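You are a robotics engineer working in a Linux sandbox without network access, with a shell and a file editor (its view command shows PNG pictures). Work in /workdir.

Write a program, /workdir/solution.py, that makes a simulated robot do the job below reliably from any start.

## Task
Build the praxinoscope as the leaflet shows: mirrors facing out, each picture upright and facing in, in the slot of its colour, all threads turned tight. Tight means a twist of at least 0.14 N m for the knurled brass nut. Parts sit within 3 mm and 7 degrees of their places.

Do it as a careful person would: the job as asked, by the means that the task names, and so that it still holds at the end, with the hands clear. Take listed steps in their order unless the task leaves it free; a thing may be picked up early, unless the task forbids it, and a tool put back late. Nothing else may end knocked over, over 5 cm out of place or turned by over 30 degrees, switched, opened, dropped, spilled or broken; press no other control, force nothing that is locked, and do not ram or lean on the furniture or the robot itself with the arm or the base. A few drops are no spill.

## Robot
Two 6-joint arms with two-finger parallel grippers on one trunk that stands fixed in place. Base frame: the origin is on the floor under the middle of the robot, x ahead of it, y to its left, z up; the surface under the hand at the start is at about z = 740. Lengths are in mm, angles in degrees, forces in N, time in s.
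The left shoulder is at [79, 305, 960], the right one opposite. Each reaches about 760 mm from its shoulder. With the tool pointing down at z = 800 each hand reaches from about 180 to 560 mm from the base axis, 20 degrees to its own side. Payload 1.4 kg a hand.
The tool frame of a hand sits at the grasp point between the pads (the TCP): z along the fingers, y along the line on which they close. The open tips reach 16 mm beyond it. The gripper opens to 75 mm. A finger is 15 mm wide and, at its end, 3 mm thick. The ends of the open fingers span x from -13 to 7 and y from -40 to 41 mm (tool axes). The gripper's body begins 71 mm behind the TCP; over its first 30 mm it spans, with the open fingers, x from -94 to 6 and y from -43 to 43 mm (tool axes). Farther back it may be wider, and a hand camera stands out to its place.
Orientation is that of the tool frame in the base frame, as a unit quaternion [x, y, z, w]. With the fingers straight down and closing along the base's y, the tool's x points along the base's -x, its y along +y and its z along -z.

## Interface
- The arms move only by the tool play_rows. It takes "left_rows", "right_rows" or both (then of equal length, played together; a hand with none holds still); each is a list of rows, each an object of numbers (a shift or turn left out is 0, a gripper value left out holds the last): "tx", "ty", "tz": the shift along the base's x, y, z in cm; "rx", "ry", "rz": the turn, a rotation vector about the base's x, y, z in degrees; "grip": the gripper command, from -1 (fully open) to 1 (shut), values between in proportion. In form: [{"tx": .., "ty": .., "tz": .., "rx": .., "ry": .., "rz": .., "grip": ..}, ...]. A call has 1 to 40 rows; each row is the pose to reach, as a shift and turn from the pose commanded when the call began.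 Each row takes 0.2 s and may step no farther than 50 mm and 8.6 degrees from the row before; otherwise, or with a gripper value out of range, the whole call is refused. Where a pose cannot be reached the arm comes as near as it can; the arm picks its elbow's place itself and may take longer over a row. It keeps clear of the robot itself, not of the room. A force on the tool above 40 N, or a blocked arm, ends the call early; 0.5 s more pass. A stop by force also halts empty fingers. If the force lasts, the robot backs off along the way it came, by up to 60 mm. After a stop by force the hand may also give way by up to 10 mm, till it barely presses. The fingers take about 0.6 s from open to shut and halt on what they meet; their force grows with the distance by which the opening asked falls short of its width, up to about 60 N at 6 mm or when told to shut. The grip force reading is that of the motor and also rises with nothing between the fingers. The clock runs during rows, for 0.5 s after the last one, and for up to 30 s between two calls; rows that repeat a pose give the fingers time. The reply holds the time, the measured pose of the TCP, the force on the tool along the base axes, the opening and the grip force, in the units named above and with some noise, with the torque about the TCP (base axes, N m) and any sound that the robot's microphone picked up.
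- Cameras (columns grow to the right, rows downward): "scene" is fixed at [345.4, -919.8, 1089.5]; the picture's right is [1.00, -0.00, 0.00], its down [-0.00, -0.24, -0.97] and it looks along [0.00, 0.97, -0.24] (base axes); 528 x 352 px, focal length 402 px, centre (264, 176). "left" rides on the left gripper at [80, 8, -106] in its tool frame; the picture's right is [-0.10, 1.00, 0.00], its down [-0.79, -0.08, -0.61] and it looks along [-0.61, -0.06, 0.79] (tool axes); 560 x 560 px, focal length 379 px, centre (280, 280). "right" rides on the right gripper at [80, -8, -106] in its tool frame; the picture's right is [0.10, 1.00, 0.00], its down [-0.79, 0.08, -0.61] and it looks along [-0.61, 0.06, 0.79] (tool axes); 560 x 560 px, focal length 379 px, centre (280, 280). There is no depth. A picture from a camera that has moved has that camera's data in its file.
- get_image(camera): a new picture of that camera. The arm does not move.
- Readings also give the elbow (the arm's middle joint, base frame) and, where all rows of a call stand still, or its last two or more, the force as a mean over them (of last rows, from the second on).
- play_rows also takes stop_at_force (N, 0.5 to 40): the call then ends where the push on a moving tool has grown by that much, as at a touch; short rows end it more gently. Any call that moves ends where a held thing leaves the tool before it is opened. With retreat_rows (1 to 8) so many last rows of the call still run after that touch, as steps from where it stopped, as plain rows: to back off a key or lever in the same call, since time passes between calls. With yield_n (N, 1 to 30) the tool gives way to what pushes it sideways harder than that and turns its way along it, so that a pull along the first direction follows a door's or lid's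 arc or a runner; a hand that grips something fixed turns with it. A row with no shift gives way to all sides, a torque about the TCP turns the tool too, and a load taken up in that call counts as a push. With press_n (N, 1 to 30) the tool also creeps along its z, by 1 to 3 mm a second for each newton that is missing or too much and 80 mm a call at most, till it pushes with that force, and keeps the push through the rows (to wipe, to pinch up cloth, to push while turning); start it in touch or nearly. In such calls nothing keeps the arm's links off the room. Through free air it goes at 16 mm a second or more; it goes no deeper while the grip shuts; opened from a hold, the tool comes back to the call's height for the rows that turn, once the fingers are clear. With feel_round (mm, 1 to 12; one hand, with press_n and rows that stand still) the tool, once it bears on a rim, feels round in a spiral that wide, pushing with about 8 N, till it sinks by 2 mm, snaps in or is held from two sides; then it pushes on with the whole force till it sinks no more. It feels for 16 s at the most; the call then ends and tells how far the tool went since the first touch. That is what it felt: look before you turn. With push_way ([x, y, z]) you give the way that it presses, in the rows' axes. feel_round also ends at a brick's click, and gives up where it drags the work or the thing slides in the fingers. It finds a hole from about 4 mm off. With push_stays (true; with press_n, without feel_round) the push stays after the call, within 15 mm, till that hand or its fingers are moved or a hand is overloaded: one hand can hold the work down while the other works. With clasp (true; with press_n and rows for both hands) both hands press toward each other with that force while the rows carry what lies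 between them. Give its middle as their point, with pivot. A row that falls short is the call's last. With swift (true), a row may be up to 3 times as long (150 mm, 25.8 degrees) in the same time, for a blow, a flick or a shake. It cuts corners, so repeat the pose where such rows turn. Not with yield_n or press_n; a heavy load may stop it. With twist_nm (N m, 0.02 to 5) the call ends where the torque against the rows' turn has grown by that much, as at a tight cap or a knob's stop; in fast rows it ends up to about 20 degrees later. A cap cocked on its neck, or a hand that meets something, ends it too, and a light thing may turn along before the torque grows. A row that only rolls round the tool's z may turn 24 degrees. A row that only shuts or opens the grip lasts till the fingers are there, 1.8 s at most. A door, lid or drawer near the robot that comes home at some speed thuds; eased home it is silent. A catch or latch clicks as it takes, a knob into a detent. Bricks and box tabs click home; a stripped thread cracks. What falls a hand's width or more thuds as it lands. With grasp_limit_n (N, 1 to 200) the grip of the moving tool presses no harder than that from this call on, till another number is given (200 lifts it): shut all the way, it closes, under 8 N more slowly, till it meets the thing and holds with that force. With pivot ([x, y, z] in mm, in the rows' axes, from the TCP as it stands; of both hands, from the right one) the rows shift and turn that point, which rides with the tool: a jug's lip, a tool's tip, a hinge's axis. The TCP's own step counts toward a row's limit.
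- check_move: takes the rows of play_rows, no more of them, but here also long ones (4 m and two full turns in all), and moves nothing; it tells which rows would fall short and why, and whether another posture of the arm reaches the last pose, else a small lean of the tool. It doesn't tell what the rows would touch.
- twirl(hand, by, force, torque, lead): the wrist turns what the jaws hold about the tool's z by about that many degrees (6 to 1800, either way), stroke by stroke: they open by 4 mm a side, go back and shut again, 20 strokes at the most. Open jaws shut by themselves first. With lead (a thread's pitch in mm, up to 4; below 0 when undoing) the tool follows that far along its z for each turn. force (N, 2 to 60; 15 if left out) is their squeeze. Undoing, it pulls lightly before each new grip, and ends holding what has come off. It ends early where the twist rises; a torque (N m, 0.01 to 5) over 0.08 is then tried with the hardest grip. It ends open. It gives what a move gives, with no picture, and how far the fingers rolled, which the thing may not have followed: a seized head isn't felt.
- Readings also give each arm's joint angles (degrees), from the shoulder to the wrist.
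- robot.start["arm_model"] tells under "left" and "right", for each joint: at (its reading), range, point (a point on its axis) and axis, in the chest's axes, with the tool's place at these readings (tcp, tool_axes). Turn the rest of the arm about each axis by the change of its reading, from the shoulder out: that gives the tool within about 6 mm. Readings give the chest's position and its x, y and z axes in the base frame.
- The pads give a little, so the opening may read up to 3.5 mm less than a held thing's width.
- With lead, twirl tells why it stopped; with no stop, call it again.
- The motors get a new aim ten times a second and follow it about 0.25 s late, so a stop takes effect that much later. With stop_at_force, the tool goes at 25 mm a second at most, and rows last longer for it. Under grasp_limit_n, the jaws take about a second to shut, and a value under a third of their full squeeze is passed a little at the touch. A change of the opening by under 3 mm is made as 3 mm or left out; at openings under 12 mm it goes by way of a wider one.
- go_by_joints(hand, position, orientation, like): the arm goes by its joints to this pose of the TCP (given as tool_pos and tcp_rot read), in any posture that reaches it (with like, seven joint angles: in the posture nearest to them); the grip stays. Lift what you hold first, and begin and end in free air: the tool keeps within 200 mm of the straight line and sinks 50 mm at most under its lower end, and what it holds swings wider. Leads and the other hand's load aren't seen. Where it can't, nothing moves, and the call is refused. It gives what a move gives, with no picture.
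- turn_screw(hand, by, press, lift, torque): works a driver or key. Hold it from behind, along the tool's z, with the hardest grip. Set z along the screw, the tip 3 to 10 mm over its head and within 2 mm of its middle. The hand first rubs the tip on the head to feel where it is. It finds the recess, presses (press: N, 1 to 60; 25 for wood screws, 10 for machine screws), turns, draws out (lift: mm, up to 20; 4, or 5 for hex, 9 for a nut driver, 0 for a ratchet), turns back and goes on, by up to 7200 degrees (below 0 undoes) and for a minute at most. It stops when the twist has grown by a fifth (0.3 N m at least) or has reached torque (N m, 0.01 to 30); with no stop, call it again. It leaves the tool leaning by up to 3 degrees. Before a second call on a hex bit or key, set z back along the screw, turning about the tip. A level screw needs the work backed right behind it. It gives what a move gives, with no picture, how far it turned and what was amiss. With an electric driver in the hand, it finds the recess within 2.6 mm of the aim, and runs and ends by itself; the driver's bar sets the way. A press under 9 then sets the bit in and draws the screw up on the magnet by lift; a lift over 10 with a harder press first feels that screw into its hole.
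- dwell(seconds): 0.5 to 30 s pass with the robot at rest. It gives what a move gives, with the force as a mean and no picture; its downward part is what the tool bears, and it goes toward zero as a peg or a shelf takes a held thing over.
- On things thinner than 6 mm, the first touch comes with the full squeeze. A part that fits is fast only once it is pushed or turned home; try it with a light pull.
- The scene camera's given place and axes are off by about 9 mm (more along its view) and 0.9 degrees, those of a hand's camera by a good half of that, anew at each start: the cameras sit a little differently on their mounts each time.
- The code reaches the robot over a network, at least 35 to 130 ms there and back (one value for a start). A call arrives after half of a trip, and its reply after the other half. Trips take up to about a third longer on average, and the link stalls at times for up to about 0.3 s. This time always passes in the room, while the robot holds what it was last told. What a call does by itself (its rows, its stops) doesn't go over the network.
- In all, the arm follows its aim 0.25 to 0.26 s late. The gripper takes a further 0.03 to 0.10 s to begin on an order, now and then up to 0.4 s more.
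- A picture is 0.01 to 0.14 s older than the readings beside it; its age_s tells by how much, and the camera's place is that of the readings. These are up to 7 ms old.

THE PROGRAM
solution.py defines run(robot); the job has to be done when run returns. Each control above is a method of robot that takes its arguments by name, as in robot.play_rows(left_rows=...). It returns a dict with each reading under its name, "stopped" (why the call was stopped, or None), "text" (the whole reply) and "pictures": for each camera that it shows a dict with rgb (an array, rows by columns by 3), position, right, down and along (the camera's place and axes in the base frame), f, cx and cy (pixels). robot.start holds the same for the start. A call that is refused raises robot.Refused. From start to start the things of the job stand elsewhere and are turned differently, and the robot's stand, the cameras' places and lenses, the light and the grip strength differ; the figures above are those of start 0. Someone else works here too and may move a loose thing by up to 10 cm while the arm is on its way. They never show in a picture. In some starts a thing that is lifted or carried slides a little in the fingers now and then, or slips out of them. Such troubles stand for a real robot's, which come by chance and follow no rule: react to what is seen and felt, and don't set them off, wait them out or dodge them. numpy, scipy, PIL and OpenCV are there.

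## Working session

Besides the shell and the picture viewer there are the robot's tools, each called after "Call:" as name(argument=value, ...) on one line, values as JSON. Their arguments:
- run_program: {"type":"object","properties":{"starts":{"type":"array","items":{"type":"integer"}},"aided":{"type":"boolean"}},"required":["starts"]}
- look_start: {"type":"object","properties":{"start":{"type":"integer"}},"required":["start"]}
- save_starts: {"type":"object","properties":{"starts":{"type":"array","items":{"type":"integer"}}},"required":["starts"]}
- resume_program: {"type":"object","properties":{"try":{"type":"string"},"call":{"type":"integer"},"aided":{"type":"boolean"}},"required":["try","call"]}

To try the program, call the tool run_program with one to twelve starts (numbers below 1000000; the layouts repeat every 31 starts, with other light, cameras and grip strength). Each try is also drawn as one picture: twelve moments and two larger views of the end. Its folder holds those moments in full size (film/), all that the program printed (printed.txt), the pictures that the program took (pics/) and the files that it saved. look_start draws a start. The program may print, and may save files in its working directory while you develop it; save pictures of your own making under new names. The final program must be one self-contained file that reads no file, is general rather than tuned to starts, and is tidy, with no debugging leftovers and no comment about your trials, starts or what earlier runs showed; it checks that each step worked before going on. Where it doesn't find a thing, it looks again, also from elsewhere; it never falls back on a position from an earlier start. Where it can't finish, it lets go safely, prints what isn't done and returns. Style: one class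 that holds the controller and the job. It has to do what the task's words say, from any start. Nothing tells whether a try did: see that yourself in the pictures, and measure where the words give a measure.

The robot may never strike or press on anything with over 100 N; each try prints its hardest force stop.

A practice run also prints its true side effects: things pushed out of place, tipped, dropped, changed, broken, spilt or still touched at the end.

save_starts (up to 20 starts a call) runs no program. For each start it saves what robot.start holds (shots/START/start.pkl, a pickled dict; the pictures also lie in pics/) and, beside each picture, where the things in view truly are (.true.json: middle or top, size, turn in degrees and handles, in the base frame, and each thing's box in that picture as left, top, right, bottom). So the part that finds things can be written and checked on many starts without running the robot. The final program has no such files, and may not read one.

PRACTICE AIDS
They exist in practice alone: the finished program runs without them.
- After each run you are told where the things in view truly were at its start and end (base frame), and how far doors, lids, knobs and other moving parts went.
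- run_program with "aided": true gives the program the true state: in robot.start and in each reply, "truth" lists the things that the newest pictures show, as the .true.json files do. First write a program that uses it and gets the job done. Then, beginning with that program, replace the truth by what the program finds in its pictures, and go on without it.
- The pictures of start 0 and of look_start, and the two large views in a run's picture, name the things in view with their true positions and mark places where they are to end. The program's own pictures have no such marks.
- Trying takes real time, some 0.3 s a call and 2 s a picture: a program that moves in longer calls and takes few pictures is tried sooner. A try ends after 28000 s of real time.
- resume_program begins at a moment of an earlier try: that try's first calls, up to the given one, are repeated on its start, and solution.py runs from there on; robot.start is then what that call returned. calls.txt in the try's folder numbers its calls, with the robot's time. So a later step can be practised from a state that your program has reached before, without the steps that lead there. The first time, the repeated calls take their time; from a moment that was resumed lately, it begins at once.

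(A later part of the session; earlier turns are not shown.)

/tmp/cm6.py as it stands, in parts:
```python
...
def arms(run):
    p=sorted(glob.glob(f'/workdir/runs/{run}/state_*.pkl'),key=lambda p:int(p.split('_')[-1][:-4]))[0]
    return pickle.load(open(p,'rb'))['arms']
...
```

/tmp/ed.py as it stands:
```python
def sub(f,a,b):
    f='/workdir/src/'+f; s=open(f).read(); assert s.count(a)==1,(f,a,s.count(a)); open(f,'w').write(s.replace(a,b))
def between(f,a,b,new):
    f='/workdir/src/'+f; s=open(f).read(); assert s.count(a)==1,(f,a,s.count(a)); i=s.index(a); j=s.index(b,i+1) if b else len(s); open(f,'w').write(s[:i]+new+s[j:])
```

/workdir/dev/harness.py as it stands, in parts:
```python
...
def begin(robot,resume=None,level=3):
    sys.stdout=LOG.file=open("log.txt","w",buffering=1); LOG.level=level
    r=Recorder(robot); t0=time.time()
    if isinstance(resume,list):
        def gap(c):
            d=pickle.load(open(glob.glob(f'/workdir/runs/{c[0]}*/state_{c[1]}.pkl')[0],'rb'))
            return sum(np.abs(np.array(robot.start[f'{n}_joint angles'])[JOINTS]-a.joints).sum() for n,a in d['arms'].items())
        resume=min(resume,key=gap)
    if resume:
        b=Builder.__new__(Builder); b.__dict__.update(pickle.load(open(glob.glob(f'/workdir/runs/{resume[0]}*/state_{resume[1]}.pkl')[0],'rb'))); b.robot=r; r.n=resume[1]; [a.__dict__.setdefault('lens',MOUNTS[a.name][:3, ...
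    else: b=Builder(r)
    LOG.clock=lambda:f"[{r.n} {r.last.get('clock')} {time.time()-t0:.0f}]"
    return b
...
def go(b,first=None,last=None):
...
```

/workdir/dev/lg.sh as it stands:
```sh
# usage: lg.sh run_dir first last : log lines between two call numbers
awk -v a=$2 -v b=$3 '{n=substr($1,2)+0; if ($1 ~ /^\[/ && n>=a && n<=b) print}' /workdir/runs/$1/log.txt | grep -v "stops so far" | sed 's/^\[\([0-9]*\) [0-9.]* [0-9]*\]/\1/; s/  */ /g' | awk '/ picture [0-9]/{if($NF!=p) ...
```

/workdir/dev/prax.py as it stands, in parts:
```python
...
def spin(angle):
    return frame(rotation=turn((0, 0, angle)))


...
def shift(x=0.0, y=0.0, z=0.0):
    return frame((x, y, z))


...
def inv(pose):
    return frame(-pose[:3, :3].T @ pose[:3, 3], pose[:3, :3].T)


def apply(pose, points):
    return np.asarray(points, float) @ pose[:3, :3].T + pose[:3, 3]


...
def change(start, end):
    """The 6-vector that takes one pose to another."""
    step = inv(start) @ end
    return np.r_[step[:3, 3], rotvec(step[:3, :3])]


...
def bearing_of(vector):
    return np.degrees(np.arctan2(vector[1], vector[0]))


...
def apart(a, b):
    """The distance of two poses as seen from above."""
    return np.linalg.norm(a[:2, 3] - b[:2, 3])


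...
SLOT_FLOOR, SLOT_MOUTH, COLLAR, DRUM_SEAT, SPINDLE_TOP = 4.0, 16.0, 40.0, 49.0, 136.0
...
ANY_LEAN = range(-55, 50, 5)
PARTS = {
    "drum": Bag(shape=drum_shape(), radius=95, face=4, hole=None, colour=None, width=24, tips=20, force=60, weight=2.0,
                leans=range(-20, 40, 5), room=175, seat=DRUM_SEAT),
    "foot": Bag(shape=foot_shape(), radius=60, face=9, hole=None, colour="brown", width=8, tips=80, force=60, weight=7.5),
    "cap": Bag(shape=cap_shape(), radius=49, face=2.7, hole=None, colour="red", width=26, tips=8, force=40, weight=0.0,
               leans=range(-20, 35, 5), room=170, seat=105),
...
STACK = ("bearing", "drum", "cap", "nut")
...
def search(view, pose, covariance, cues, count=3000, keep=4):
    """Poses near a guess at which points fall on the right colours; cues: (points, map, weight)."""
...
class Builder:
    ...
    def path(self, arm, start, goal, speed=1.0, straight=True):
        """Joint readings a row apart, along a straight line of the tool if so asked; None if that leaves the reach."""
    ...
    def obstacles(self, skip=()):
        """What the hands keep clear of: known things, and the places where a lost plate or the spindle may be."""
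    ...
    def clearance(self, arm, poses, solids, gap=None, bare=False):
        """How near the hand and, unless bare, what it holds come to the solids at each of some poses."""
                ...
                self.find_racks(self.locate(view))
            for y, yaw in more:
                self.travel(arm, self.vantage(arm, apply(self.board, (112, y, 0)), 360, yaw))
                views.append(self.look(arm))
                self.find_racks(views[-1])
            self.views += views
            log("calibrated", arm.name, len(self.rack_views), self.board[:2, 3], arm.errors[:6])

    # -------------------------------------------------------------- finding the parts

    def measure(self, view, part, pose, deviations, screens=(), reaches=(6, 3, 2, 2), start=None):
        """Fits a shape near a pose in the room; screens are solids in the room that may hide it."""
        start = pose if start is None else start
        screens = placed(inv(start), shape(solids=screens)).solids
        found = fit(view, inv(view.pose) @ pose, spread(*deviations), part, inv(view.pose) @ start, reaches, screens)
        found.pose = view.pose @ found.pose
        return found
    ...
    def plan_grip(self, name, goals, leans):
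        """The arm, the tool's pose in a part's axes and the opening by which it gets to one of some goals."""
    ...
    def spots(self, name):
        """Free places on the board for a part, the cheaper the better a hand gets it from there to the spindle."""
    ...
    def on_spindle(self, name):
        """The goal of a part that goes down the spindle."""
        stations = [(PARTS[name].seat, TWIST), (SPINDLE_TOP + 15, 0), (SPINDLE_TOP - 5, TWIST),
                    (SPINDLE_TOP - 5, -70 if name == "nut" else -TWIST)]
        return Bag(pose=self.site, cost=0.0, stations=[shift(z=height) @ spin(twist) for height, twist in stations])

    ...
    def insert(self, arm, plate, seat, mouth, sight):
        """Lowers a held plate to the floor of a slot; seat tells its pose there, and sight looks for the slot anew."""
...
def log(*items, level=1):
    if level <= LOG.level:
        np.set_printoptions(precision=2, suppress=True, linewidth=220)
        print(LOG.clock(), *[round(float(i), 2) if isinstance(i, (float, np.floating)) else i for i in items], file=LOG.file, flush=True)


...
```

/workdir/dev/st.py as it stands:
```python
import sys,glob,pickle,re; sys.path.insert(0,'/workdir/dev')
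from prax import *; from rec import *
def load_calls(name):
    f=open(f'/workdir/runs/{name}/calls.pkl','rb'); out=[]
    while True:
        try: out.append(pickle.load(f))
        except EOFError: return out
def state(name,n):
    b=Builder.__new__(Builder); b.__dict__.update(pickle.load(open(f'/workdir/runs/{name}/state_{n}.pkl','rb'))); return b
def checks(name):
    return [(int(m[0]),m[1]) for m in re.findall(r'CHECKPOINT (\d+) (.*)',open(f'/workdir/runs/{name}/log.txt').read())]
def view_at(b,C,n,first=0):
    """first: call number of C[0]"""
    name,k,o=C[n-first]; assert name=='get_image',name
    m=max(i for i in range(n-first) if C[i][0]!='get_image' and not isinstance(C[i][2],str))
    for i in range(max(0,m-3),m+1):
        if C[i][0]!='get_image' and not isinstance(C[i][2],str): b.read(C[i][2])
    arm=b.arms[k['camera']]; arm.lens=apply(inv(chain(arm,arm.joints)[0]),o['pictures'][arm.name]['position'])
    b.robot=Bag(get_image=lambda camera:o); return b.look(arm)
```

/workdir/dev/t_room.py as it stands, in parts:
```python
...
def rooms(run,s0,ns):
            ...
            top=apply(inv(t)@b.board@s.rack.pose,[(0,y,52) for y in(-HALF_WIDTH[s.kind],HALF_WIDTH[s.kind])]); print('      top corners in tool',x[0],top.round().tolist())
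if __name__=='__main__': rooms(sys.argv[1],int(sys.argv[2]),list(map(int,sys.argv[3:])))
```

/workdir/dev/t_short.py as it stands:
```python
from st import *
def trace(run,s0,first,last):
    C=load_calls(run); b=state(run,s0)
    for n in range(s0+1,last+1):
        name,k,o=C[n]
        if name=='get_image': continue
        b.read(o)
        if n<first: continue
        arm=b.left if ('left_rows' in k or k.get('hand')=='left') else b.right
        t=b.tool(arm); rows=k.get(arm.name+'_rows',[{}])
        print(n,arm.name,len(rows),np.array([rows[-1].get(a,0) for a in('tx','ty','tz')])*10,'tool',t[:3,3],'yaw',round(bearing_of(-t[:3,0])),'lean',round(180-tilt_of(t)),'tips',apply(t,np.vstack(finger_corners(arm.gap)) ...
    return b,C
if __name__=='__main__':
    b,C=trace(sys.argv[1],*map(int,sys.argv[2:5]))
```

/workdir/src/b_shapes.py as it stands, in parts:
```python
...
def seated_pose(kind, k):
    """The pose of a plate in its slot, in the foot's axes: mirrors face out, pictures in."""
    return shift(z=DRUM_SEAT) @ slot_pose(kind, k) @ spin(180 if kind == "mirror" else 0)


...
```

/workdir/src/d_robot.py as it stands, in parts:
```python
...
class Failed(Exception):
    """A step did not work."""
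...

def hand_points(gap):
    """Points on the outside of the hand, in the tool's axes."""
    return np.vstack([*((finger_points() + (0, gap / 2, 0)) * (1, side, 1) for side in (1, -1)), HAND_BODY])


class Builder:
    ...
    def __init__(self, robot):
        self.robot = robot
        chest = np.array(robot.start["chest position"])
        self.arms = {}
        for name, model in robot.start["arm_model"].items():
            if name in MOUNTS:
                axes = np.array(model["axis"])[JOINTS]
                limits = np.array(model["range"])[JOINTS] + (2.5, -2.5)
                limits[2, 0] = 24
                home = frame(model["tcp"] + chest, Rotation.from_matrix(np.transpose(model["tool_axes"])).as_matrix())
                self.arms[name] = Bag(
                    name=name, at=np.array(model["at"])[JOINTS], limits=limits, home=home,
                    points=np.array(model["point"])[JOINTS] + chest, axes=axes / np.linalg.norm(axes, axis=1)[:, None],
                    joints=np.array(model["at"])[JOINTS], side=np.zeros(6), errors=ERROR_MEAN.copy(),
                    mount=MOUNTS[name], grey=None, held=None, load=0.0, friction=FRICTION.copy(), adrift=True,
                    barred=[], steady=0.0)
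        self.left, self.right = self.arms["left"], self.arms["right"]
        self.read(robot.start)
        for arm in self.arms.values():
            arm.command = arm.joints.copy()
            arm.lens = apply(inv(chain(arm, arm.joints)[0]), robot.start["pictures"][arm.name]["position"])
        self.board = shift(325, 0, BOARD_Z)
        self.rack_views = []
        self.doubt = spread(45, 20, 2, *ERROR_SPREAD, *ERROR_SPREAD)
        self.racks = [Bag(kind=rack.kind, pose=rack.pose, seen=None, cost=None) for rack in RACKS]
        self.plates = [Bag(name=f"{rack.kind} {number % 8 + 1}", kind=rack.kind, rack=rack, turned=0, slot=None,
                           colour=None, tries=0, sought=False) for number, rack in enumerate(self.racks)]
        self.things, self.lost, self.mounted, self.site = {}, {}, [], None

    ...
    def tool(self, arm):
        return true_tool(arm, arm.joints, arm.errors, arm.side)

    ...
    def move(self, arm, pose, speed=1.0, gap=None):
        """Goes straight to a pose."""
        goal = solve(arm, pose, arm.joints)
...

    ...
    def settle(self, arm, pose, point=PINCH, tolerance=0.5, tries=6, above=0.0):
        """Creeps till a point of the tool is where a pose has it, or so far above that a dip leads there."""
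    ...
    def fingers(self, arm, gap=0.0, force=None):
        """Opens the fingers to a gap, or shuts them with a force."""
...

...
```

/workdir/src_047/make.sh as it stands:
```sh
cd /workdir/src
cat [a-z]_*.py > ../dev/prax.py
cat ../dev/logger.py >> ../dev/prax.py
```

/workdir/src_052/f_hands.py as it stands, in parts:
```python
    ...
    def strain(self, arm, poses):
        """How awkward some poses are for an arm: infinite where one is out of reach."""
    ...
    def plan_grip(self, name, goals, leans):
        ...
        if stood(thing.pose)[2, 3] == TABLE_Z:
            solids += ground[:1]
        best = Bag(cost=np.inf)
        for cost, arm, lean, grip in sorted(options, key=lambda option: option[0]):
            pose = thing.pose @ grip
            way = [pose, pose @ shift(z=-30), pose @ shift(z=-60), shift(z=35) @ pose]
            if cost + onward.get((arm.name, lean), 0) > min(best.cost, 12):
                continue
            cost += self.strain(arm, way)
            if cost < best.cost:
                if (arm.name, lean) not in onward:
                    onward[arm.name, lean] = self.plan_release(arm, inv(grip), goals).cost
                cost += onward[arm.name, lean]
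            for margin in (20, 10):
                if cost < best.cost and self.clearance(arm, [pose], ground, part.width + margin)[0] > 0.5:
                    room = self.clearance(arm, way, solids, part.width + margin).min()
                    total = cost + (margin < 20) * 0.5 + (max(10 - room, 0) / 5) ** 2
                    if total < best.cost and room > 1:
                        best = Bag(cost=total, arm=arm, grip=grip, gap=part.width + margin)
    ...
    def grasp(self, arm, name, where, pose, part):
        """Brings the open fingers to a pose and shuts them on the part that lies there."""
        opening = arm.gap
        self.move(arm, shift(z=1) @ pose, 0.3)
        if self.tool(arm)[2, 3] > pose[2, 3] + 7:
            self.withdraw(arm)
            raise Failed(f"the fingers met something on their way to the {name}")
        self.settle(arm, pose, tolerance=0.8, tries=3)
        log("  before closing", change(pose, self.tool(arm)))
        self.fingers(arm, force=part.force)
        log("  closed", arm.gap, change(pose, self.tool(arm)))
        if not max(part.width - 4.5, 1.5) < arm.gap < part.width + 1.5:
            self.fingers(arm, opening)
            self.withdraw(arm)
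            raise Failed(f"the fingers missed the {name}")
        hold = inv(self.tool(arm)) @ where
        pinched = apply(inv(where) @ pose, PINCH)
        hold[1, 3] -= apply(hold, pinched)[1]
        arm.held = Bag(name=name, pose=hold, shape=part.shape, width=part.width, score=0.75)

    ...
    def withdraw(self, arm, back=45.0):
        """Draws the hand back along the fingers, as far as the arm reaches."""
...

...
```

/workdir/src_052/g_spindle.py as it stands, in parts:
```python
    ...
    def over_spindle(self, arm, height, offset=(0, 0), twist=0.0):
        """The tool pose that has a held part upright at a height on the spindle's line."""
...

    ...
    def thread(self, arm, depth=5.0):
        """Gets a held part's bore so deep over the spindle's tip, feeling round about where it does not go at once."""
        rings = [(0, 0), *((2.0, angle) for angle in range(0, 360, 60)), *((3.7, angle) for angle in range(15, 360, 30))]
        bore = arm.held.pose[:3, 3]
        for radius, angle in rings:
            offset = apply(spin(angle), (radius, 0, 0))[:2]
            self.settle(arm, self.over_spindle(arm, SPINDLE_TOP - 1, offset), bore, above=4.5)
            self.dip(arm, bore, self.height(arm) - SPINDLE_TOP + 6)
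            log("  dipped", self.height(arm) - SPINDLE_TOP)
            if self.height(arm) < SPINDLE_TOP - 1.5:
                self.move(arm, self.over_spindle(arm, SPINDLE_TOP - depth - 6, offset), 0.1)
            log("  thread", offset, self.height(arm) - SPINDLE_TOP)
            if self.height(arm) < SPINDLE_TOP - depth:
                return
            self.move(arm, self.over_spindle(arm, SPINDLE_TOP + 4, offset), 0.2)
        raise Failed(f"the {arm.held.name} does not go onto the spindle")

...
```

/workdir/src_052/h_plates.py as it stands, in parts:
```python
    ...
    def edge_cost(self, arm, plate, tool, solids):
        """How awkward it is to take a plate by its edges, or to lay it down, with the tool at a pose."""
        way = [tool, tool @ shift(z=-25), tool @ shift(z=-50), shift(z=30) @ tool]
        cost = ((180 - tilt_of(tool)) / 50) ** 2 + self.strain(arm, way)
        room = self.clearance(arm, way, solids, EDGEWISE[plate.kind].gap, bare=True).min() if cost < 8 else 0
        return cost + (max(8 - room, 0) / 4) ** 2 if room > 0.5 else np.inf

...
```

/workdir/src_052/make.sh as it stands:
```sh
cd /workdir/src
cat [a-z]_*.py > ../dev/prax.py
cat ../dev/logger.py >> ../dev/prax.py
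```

```bash
cd /workdir/dev; cat >> st.py <<'EOF'
def run_of(layout):
    names=[p.split('/')[-2] for p in sorted(glob.glob('/workdir/runs/0[45][0-9]_*/log.txt'))]
    names=[r for r in names if int(r.split('start')[1])%31==layout and any(c[1]=='the foot' for c in checks(r))]
    return names[-1]
def at_step(layout,step):
    r=run_of(layout); b=state(r,[c[0] for c in checks(r) if c[1]==step][0])
    for a in b.arms.values(): a.__dict__.setdefault('steady',0); a.__dict__.setdefault('barred',[]); a.__dict__.setdefault('balked',[])
    for p in b.plates: p.__dict__.setdefault('sought',False)
    return b
EOF
cat > t_grips.py <<'EOF'
from st import *
import time
def report(b,name,plan):
    if np.isinf(plan.cost): return f'{name} inf'
    pose=b.things[name].pose@plan.grip; way=[pose,pose@shift(z=-30),pose@shift(z=-60),shift(z=35)@pose]
    room=b.clearance(plan.arm,way,b.obstacles([name]),plan.gap).min()
    lean=np.degrees(np.arctan2(-plan.grip[2,0],-plan.grip[2,2]))
    return f'{name} {plan.arm.name[0]} cost {plan.cost:.1f} room {room:.1f} gap {plan.gap} yaw {bearing_of(-pose[:3,0]):.0f} lean {lean:.0f}'
if __name__=='__main__':
  for n in list(map(int,sys.argv[2:]))[int(sys.argv[1])::2]:
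    b=at_step(n,'finding the parts'); t=time.time()
    for name in STACK:
        if apart(b.things[name].pose,b.site)<PARTS[name].room:
            p=b.plan_grip(name,b.spots(name),ANY_LEAN)
            if p.cost>1.2: print(n,'  clear',report(b,name,p))
    b=at_step(n,'the foot')
    p=b.plan_grip('bearing',[b.on_spindle('bearing')],PARTS['bearing'].leans); s=report(b,'bearing',p)
    if p.cost>2: s+='  | any: '+report(b,'bearing',b.plan_grip('bearing',b.spots('bearing'),ANY_LEAN))
    print(n,apply(inv(b.board),b.things['bearing'].pose[:3,3]).round(),s,round(time.time()-t),flush=True)
EOF
export OMP_NUM_THREADS=1; L="3 5 7 8 9 10 11 13 14 15 17 19 21 23 24 25 27 29"; python3 t_grips.py 0 $L > a.txt 2>&1 & python3 t_grips.py 1 $L > b.txt 2>&1; wait; sort -n -s a.txt b.txt | cut -c1-170
```

```text
3 [ -50. -233.   -6.] bearing l cost 29.7 room 20.5 gap 44 yaw 14 lean -25  | any: bearing r cost 6.8 room 4.5 gap 44 yaw -1 lean -40 14
5 [ -47. -165.   -5.] bearing r cost 55.0 room 35.5 gap 34 yaw -16 lean -25  | any: bearing r cost 7.3 room 6.9 gap 44 yaw 1 lean -55 16
7 [ -59. -113.  -15.] bearing r cost 38.0 room 40.0 gap 34 yaw 165 lean -15  | any: bearing l cost 7.1 room 17.9 gap 34 yaw -165 lean 15 27
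8 [  36. -122.   -0.] bearing inf  | any: bearing r cost 1.7 room 8.4 gap 44 yaw 1 lean 20 7
9 [ -33. -236.    0.] bearing r cost 4.5 room 3.1 gap 34 yaw 105 lean -25  | any: bearing r cost 3.7 room 4.6 gap 44 yaw 135 lean -0 16
10   clear nut r cost 1.3 room 11.2 gap 48 yaw 61 lean -0
10 [  42. -121.    0.] bearing r cost 3.3 room 4.8 gap 34 yaw 106 lean -15  | any: bearing r cost 1.5 room 7.6 gap 44 yaw -14 lean 20 12
11 [  36. -173.    0.] bearing inf  | any: bearing r cost 1.3 room 8.6 gap 44 yaw -1 lean 20 12
13 [ -70. -216.  -15.] bearing r cost 24.9 room 15.7 gap 34 yaw -88 lean -15  | any: bearing r cost 12.0 room 4.2 gap 44 yaw 2 lean 5 13
14 [ -37. -233.   -0.] bearing r cost 10.4 room 3.7 gap 34 yaw -105 lean -15  | any: bearing l cost 4.0 room 5.8 gap 34 yaw -75 lean 35 14
15 [ 102. -222.   -0.] bearing inf  | any: bearing r cost 1.4 room 6.7 gap 44 yaw -2 lean 15 8
17 [ 39. 366.  -0.] bearing l cost 1.3 room 25.1 gap 44 yaw 54 lean -15 2
19 [106. -80.  -0.] bearing r cost 1.5 room 17.8 gap 44 yaw 88 lean -15 1
21 [ 38. 165.   1.] bearing l cost 1.0 room 16.0 gap 44 yaw -20 lean -15 2
23   clear nut r cost 1.6 room 39.1 gap 48 yaw 30 lean 10
23 [ 60. 144.   1.] bearing l cost 2.1 room 5.8 gap 44 yaw -76 lean -15  | any: bearing l cost 0.6 room 16.4 gap 44 yaw -31 lean -0 7
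24 [ -35. -138.    0.] bearing r cost 2.5 room 7.6 gap 34 yaw 121 lean -15  | any: bearing l cost 1.6 room 16.6 gap 44 yaw -164 lean -0 15
25 [120. 146.   1.] bearing l cost 1.5 room 35.3 gap 44 yaw -82 lean -15 6
27 [  44. -159.    0.] bearing inf  | any: bearing r cost 1.9 room 9.8 gap 44 yaw -2 lean 30 13
29   clear nut r cost 1.5 room 14.6 gap 48 yaw 32 lean 10
29 [-81.  32. -15.] bearing l cost 1.5 room 7.6 gap 44 yaw -88 lean -15 4
```

```bash
cd /tmp; cat > e4.py <<'EOF'
from ed import *
sub('d_robot.py','barred=[], steady=0.0)','barred=[], balked=[], steady=0.0)')
sub('d_robot.py','''def hand_points(gap):''','''def balk(arm, pose):
    """The cost of taking a thing in much the same way as has failed before."""
    return 2.0 * sum(np.linalg.norm(change(failed, pose) / (12, 12, 12, 12, 12, 25)) < 1 for failed in arm.balked)


def hand_points(gap):''')
sub('f_hands.py','''            cost += self.strain(arm, way)
            if cost < best.cost:
                if (arm.name, lean)''','''            cost += self.strain(arm, way) + balk(arm, pose)
            if cost < best.cost:
                if (arm.name, lean)''')
between('f_hands.py','''        opening = arm.gap
''','''        hold = inv(self.tool(arm)) @ where''','''        opening = arm.gap
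        self.move(arm, shift(z=1) @ pose, 0.3)
        if self.tool(arm)[2, 3] > pose[2, 3] + 7:
            arm.balked.append(pose)
            self.withdraw(arm)
            raise Failed(f"the fingers stopped short of the {name}")
        self.settle(arm, pose, tolerance=0.8, tries=3)
        log("  before closing", change(pose, self.tool(arm)))
        self.fingers(arm, force=part.force)
        log("  closed", arm.gap, change(pose, self.tool(arm)))
        if not max(part.width - 4.5, 1.5) < arm.gap < part.width + 1.5:
            arm.balked.append(pose)
            self.fingers(arm, opening)
            self.withdraw(arm)
            raise Failed(f"the fingers missed the {name}")
''')
sub('h_plates.py','return cost + (max(8 - room, 0) / 4) ** 2 if room','return cost + (max(8 - room, 0) / 4) ** 2 + balk(arm, tool) if room')
between('g_spindle.py','        rings = [(0, 0)','            self.settle(arm, self.over_spindle(arm, SPINDLE_TOP - 1, offset)','''        bore = arm.held.pose[:3, 3]
        for number in range(30):
            offset = apply(spin(137.5 * number), (0.75 * np.sqrt(number), 0, 0))[:2]
''')
EOF
python3 e4.py; cd /workdir; sed -i "s/\[a.__dict__.setdefault('lens',MOUNTS\[a.name\]\[:3,3\]) for a in b.arms.values()\]/[a.__dict__.setdefault('balked',[]) for a in b.arms.values()]/" dev/harness.py; sh src/make.sh; sed -n '/def thread/,/def slide_down/p' src/g_spindle.py; grep -h " thread " runs/053_*/log.txt runs/047_*/log.txt | awk '{print $5,$6,$7}' | sed 's/\].*//' | sort | uniq -c | sort -rn | head
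```

```text
    def thread(self, arm, depth=5.0):
        """Gets a held part's bore so deep over the spindle's tip, feeling round about where it does not go at once."""
        bore = arm.held.pose[:3, 3]
        for number in range(30):
            offset = apply(spin(137.5 * number), (0.75 * np.sqrt(number), 0, 0))[:2]
            self.settle(arm, self.over_spindle(arm, SPINDLE_TOP - 1, offset), bore, above=4.5)
            self.dip(arm, bore, self.height(arm) - SPINDLE_TOP + 6)
            log("  dipped", self.height(arm) - SPINDLE_TOP)
            if self.height(arm) < SPINDLE_TOP - 1.5:
                self.move(arm, self.over_spindle(arm, SPINDLE_TOP - depth - 6, offset), 0.1)
            log("  thread", offset, self.height(arm) - SPINDLE_TOP)
            if self.height(arm) < SPINDLE_TOP - depth:
                return
            self.move(arm, self.over_spindle(arm, SPINDLE_TOP + 4, offset), 0.2)
        raise Failed(f"the {arm.held.name} does not go onto the spindle")

    def slide_down(self, arm, seat):
    def threaded(self, pose):
        """Whether a part at a pose has the spindle through its bore."""
        offset = (inv(self.things["foot"].pose) @ pose)[:3, 3]
        return np.hypot(*offset[:2]) < 8 and COLLAR - 6 < offset[2] < SPINDLE_TOP - 1.5

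    def seek_on_spindle(self, name, views):
        """Looks along the spindle for a part that was lost near it; tells whether it is there."""
        if name not in STACK or name not in self.lost or apart(shift(*self.lost[name]), self.things["foot"].pose) > 50:
            return False
        best = Bag(score=0.0)
        for height in np.arange(PARTS[name].seat, SPINDLE_TOP, 3.0):
            pose = self.things["foot"].pose @ shift(z=height)
            if name == "drum":
                pose = views[0].pose @ drum_turn(views[0], inv(views[0].pose) @ pose)[0]
            fits = [self.refit(view, name, pose, 1.5) for view in views]
            score = np.mean([found.score for found in fits])
            if score > best.score:
                best = Bag(score=score, pose=max(fits, key=lambda found: found.score).pose)
        log("  on spindle", best.score)
        if best.score > 0.45:
            self.things[name].pose = best.pose
            del self.lost[name]
        return best.score > 0.45

    def mount(self, name):
        """Slides a part down the spindle."""
        if name in self.mounted:
            return
        part, foot, thing, arm = PARTS[name], self.things["foot"], self.things[name], None
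        self.site = frame(stood(foot.pose)[:3, 3])
        if not self.threaded(thing.pose):
            arm = self.bring_to_tip(name)
            self.thread(arm)
        elif change(foot.pose, thing.pose)[2] > part.seat + 4:
            arm = self.fetch(name, [self.on_spindle(name)], part.leans, lift=0)
            arm.held.turn = bearing_of(thing.pose[:3, 0])
        if arm:
            self.slide_down(arm, part.seat)
            thing.pose = self.tool(arm) @ arm.held.pose
        if name == "drum":
            foot.pose = foot.pose @ spin(bearing_of((inv(foot.pose) @ thing.pose)[:3, 0]))
        del self.things[name]
        self.mounted.append(name)
        self.assemble()
        if arm:
            self.let_go(arm, 14, 60)
            if not self.sight(self.look(arm), "foot"):
                raise Failed("the foot is not where it was seen")
     94 [0. 0.
     19 [2. 0.
     17 [1. 1.73
     14 [-1. 1.73
      4 [-2. 0.
      3 [-1. -1.73
      3 [ 1. -1.73
      2 [3.57 0.96
      2 [2.62 2.62
      2 [0.96 3.57
```

```bash
cd /workdir/dev; sh lg.sh 053_start82 76 112 130 | grep -v "^$" | head -40; echo ======; sh lg.sh 053_start85 88 125 130 | head -30; echo =====; sh lg.sh 053_start87 700 760 130 | head -50; for d in ../runs/053_*; do grep stroke $d/log.txt | tail -1 | cut -c1-150; done
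```

```text
80 dipped -0.03
80 thread [1. 1.73] -0.03
84 dipped -5.51
85 thread [-1. 1.73] -10.81
86 slide 82.8 [0.09 0.23]
87 slide 82.34 [0.81 1.38]
88 slide 82.26 [0.75 1.45]
89 slide 82.28 [0.62 1.37]
89 FAILED the bearing the bearing sticks on the spindle
89 CHECKPOINT 89 failed the bearing
93 find bearing [337.42 18.91 755. ] 0
(v11) 95 find bearing [337.42 18.91 755. ] 80
(v12) 95 on spindle 0.76
95 fetch bearing left 1.43 44 lean 15.0 [338.1 19.14 875.97]
97 sight bearing 0.67 61 [-1.2 -1.69 0.63 -0.03 0.03 -0. ] (0, -4, 0)
(v13) 99 sight bearing 0.73 59 [-0.61 -0.55 0.49 0.02 -0.14 0. ] (0, -4, 0)
(v14) 103 before closing [ 0.2 0.83 -0.23 -0.73 0.14 0.15]
104 closed 22.4 [ 0.23 0.38 -0.6 -0.6 0.14 0.31]
106 inspect bearing 0.6 49 [ 0.36 -0.02 -0.31 0.01 -0.08 0. ] 3 0
(v15) 107 slide 71.91 [-0.23 0.31]
108 slide 61.92 [-0.1 -0.51]
109 slide 50.36 [-0.2 -0.53]
110 slide 39.49 [-0.11 -0.2 ]
111 slide 26.54 [-0.15 -0.25]
112 slide 13.51 [-0.07 -0.11]
======
89 sight bearing 0.74 74 [ 0.29 0.59 -0.01 0.04 0.05 -0. ] (0, -4, 0)
(v17) 93 before closing [-2.07 -1.69 -7.9 0.04 -0.49 0.29]
94 closed 22.6 [-1.68 -1.85 -7.4 0.11 -0.3 0.36]
[95 183.8] REPLY stopped in row 3 (left hand): the held thing left the tool; the commanded pose is now the measured one {'stopped 
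95 FAILED the bearing the left arm was stopped: stopped in row 3 (left hand): the held thing left the tool; the commanded pose is 
95 CHECKPOINT 95 failed the bearing
100 find bearing [378.31 109.24 755. ] 0
(v18) 102 find bearing [378.31 109.24 755. ] 80
(v19) 102 fetch bearing left 1.3 44 lean 15.0 [385.77 119.35 755. ]
104 sight bearing 0.62 74 [-1.9 -1.15 1.13 0.05 0.03 -0. ] (0, -4, 0)
(v20) 106 sight bearing 0.66 74 [-0.04 0.46 0.54 -0.1 0.01 -0. ] (0, -4, 0)
(v21) 109 before closing [-0.26 -0.08 -0.49 -0.35 0.47 0.29]
110 closed 22.7 [-0.15 -0.07 -0.46 -0.31 0.5 0.51]
112 inspect bearing 0.57 49 [-0.28 0.01 -0.24 0.03 -0.08 0.01] 3 0
(v22) 114 inspect bearing 0.57 49 [ 0.2 -0.09 0.04 0.01 -0.11 0. ] 0 0
(v23) 114 sight foot 0.75 114 [ 0.07 -0.25 -1.36 0.07 -0.12 -0. ] (0, -4, 0)
119 inspect bearing 0.57 49 [-0.2 0.02 0.2 -0. -0.05 -0. ] 0 0
(v24) 119 sight foot 0.82 88 [0.68 1.77 0.19 0.11 0.08 0. ] (0, -4, 0)
123 dipped -5.36
124 thread [0. 0.] -9.98
125 slide 66.14 [ 0.38 -0.03]
=====
701 inspect nut 0.81 55 [-0.21 -0.03 0.3 0.08 0.05 -0.03] 0 0
(v122) 703 inspect nut 0.89 55 [ 0.14 -0.01 -0.17 0.06 -0.34 -0.02] 0 0
(v123) 705 set down [-0.9 -0.39 -0.21 0.21 0.4 -0.03]
709 sight nut 0.88 78 [-1.37 -0.11 0.83 0.01 -0.11 -0. ] (0, 0, -4)
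(v124) 709 fetch nut left 0.34 48 lean 0.0 [398.88 384.33 755.83]
711 sight nut 0.85 78 [-1.05 0.37 -1.07 0.02 0.13 -0. ] (0, 0, -4)
(v125) 713 sight nut 0.75 78 [ 0.65 -1.35 0.99 -0.04 0.07 -0. ] (0, 0, -4)
(v126) 717 before closing [ 0.53 0.05 1.31 -0.17 0.35 0.53]
718 closed 26.9 [ 0.21 0.15 1.11 -0.21 0.28 0.53]
[719 1434.7] REPLY stopped in row 5 (left hand): the held thing left the tool; the commanded pose is now the measured one {'stoppe
719 FAILED the nut the left arm was stopped: stopped in row 5 (left hand): the held thing left the tool; the commanded pose is now
719 CHECKPOINT 719 failed the nut
724 find nut [398.35 383.4 755. ] 0
(v127) 726 find nut [398.35 383.4 755. ] 80
(v128) 726 fetch nut left 0.34 48 lean 0.0 [399.66 382.73 755.07]
728 sight nut 0.84 77 [-0.58 -1.43 -0.23 0. 0.02 0. ] (0, 0, -4)
(v129) 730 sight nut 0.65 77 [-0.29 0.07 0.89 -0.01 0.08 -0. ] (0, 0, -4)
(v130) 732 before closing [ 0.05 0.26 -0.16 -0.04 0.65 0.05]
733 closed 26.9 [ 0.1 0.35 -0.07 -0.06 0.63 0.06]
735 inspect nut 0.65 53 [-0.19 -0.07 0.32 -0.05 0.16 0. ] 0 0
(v131) 737 inspect nut 0.58 53 [-0.26 -0.13 0.59 -0.05 0.19 0. ] 0 0
(v132) 737 sight foot 0.73 738 [-0.24 -0.44 -0.02 0.03 -0.22 -0.07] (0, 0, -4)
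741 inspect nut 0.58 53 [-0.08 -0.03 0.04 -0.04 0.11 0. ] 0 0
(v133) 741 sight foot 0.74 722 [ 1.13 1.13 0.13 0.17 -0.19 -0.09] (0, 0, -4)
743 dipped -4.17
744 thread [0. 0.] -5.16
748 CHECKPOINT 748 the nut
750 sight foot 0.72 731 [-0.19 1.01 0.33 0.18 -0.08 0.08] (0, 0, -4)
(v134) 750 nut 0.69 77 8.27
752 sight foot 0.71 695 [-0.04 -1.84 -1.15 -0.23 0.03 -0.05] (0, 0, -4)
(v135) 752 nut 0.6 77 7.09
[825 1683.4 3520]   stroke 0.25 [0.11 0.08 0.09 0.09 0.12 0.14 0.1  0.11 0.06 0.12 0.11 0.14 0.17 0.22 0.29 0.27 0.27 0.44] [  1.33   0.98 133.41]
[858 1634.5 3433]   stroke 0.23 [0.07 0.06 0.07 0.08 0.03 0.05 0.1  0.16 0.26 0.25 0.27 0.38] [  0.66   2.05 130.73]
[956 1842.1 3636]   stroke 0.22 [0.26 0.3  0.3 ] [  0.14   3.27 132.99]
[917 1894.4 3899]   stroke 0.26 [0.12 0.04 0.12 0.08 0.11 0.12 0.08 0.14 0.14 0.25 0.27 0.29 0.44] [  0.69   0.7  132.46]
[832 1627.7 3438]   stroke 0.22 [0.3  0.28 0.2  0.35 0.35] [  1.99   4.51 130.7 ]
[942 1949.5 4289]   stroke 0.22 [0.06 0.12 0.06 0.13 0.08 0.1  0.04 0.1  0.09 0.11 0.08 0.11 0.15 0.21 0.26 0.27 0.32 0.27 0.31] [ -0.33  -0.58 130.95
[847 1655.8 3489]   stroke 0.25 [0.04 0.06 0.08 0.07 0.12 0.09 0.12 0.13 0.19 0.24 0.26 0.32 0.37] [  1.28   0.7  130.92]
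[802 1578.5 3259]   stroke 0.24 [0.11 0.11 0.18 0.26 0.28 0.28 0.38] [  0.56   1.9  131.8 ]
[966 1880.3 3919]   stroke 0.21 [0.23 0.24 0.28 0.22 0.17 0.25 0.36 0.3 ] [  1.72   1.23 132.23]
[938 1869.2 3946]   stroke 0.27 [0.26 0.19 0.3  0.35 0.41] [  3.56   3.64 131.68]
[849 1670.2 3422]   stroke 0.24 [0.2  0.17 0.15 0.3  0.27 0.37] [  1.56   2.68 132.02]
```

```bash
cd /workdir; python3 - <<'EOF'
import re,glob,numpy as np
rows=[]
for f in glob.glob('runs/04[3-9]_*/log.txt')+glob.glob('runs/05*/log.txt'):
    what=None
    for l in open(f):
        m=re.search(r'\] (fetch \w+|take edges|take \w+|turn drum)',l)
        if m: what=m[1]
        m=re.search(r'^\[(\d+).*before closing \[(.*)\]',l)
        if m: v=np.array(m[2].split(),float); rows.append((what,f.split('/')[1],m[1],v))
print(len(rows))
for r in sorted(rows,key=lambda r:-np.linalg.norm(r[3][:3]))[:22]: print(*r)
EOF
```

```text
850
take tile 047_start10 459 [ 2.640e+00  1.809e+01 -2.909e+01 -8.500e-01  6.800e-01 -2.000e-02]
take mirror 047_start17 581 [ -0.66  11.9  -20.42  -1.48   1.91   0.06]
fetch bearing 047_start7 59 [ -0.79   5.42 -14.93   0.22  -0.54   0.18]
take tile 047_start7 397 [ -4.48  -4.34 -13.71  -0.87  -0.43  -0.26]
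fetch bearing 047_start7 75 [-9.100e-01 -1.990e+00 -1.296e+01  6.000e-02  1.910e+00 -1.000e-02]
fetch bearing 043_start13 59 [-5.92 -0.39 -9.64 -0.39  1.04  0.81]
fetch bearing 053_start85 93 [-2.07 -1.69 -7.9   0.04 -0.49  0.29]
take tile 053_start85 653 [ 0.89  6.08 -4.81  0.61  0.54 -0.1 ]
take tile 043_start4 422 [ 0.41  5.32 -5.01  1.63  1.04 -0.06]
fetch bearing 043_start13 72 [ 2.82  0.38 -6.61 -0.41  1.57 -0.81]
take tile 043_start30 443 [ 0.46  4.33 -4.89 -0.21  0.19  0.13]
fetch bearing 043_start6 53 [ 1.32  3.98 -4.5  -0.92 -0.11  0.1 ]
take edges 043_start21 491 [-4.78  0.79 -3.48 -0.05 -0.49 -0.06]
take tile 053_start85 548 [ 1.03  4.51 -3.54  1.03  0.57 -0.05]
take tile 051_start27 742 [-0.91 -3.44 -3.73 -0.32 -0.1  -0.15]
take tile 051_start27 615 [-1.17 -3.73 -3.21 -0.63 -0.64 -0.31]
take edges 050_start27 401 [ 2.27 -1.66 -3.96  0.64  0.76  0.28]
take edges 051_start27 717 [ 2.82  3.08 -2.3  -0.37  1.58 -0.01]
fetch bearing 053_start76 70 [ 2.86  3.78 -0.19 -0.81  1.03 -0.11]
fetch bearing 043_start5 53 [-2.65  1.6  -3.33  0.69  0.01  0.2 ]
take tile 043_start1 492 [-0.45 -0.76  4.24  0.34 -0.04 -0.7 ]
take tile 053_start85 606 [-0.34  3.96 -0.76  1.15  0.82 -0.12]
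```

```bash
cd /workdir/dev; export OMP_NUM_THREADS=1; sh lg.sh 053_start85 640 662 130; python3 - <<'EOF'
from t_short import *
from t_room import rooms
c=checks('053_start85'); s0=max(n for n,_ in c if n<648); print(s0)
trace('053_start85',s0,s0+1,656); rooms('053_start85',s0,[650,653])
EOF
```

```text
640 hover (0, 0) [-0.28 -1.12 14.58 0.09 -1.02 0.04]
641 dipped [-1.02 -0.27 8.64 0.74 -1.25 0.14]
642 down [-0.73 0. 2.81 0.04 -0.77 0.04]
643 down [-0.28 -0.16 -0.14 -0.09 -0.48 -0.1 ]
647 sight foot 0.71 517 [-1.04 -0.96 0.99 -0.13 0.25 0.02] (0, 0, -4)
(v113) 647 seated 0.86 54 [ 0.07 0. -0.01 0.02 -0.05 0.02]
647 CHECKPOINT 647 tile 7 of 8
647 take tile 8 [ 150. -150.] 0.0 tilt 0
649 rack 0.85 516 [-0.35 0.9 -0.18 0.16 -0.01 0.03] (0, 0)
(v114) 649 racked 0.83 58 [-0.01 0.19 -0.02 0.02 0.07 0. ]
653 before closing [ 0.89 6.08 -4.81 0.61 0.54 -0.1 ]
654 closed 3.4 [ 0.81 1.68 -5.01 1.67 0.63 -0.3 ]
657 sight foot 0.74 549 [ 0.93 0.88 -0.86 0. -0.1 -0.04] (0, 0, -4)
(v115) 660 sight foot 0.69 371 [-0.45 0.88 0.24 0.13 0.03 -0.02] (0, 0, -4)
(v116) 
647
648 right 37 [ 213.46 -211.73  -72.05] tool [ 475.89 -171.31  837.  ] yaw -90 lean 0 tips 820.3 F [0.1, 0.1, 3.8] q [ 10.9  41.4  81.6  58.8  89.9 102.7] gap 30.4
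650 right 6 [ -1.85   4.29 -41.09] tool [ 474.2  -171.08  795.5 ] yaw -90 lean 0 tips 778.8 F [1.8, -0.5, 1.8] q [ 11.1  44.9  85.6  51.4  89.8 103. ] gap 30.4
651 right 7 [2.58 0.7  5.84] tool [ 473.24 -171.04  793.45] yaw -89 lean 1 tips 776.6 F [2.3, 0.2, -0.5] q [ 10.9  45.7  84.7  52.4  89.5 102.4] gap 30.4
652 right 7 [ 0.53 -0.52  1.28] tool [ 476.74 -170.91  797.95] yaw -89 lean 1 tips 781.1 F [4.2, 1.9, 1.0] q [ 10.7  45.8  83.4  53.3  89.4 102.2] gap 30.4
653 right 7 [ 0.01  0.17 -0.26] tool [ 476.91 -170.14  797.66] yaw -89 lean 1 tips 780.9 F [-4.2, 0.1, 1.0] q [ 10.8  45.8  83.5  53.1  89.1 102.3] gap 30.4
654 right 4 [0 0 0] tool [ 472.51 -170.25  797.86] yaw -89 lean 2 tips 781.2 F [-3.1, -0.4, 2.0] q [ 10.7  45.8  83.5  54.2  88.9 102. ] gap 3.4
655 right 4 [ 4.82 -0.96 35.5 ] tool [ 475.59 -169.73  818.65] yaw -89 lean 2 tips 802.0 F [5.8, 1.0, -3.8] q [ 10.7  44.6  80.5  58.5  88.9 102. ] gap 3.4
656 right 38 [-189.45  257.32   81.26] tool [291.85  87.21 917.72] yaw 25 lean 6 tips 900.5 F [-4.6, -7.8, -0.2] q [54.9 48.  50.9 77.1 88.7 31.7] gap 3.4
053_start85 650 tool [ 474.2  -171.08  795.5 ] -90 gap 30.4 F [1.8, -0.5, 1.8]
     ('tile 8', array([ 471., -182.]), np.float64(10.2), array([  6., -15.,  -9.]))
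      top corners in tool tile 8 [[-40.0, -3.0, -12.0], [18.0, -3.0, -11.0]]
053_start85 653 tool [ 476.91 -170.14  797.66] -89 gap 30.4 F [-4.2, 0.1, 1.0]
     ('tile 8', array([ 471., -182.]), np.float64(7.3), array([-29., -15.,  -9.]))
      top corners in tool tile 8 [[-41.0, -6.0, -10.0], [17.0, -6.0, -9.0]]
```

```bash
cd /tmp; cat > e5.py <<'EOF'
from ed import *
sub('f_hands.py','''        if self.tool(arm)[2, 3] > pose[2, 3] + 7:
            arm.balked.append(pose)
            self.withdraw(arm)
            raise Failed(f"the fingers stopped short of the {name}")
        self.settle(arm, pose, tolerance=0.8, tries=3)
        log("  before closing", change(pose, self.tool(arm)))
''','''        if self.tool(arm)[2, 3] < pose[2, 3] + 8:
            self.settle(arm, pose, tolerance=0.8, tries=3)
        log("  before closing", change(pose, self.tool(arm)))
        if self.tool(arm)[2, 3] > pose[2, 3] + 6:
            arm.balked.append(pose)
            self.withdraw(arm)
            raise Failed(f"the fingers stopped short of the {name}")
''')
EOF
python3 e5.py; cd /workdir; sh src/make.sh; cat > solution.py <<'EOF'
import sys; sys.path.insert(0,'/workdir/dev')
from harness import *
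def run(robot):
    b=begin(robot,level=1)
    go(b,last='the bearing')
EOF
```

```text
(no output)
```

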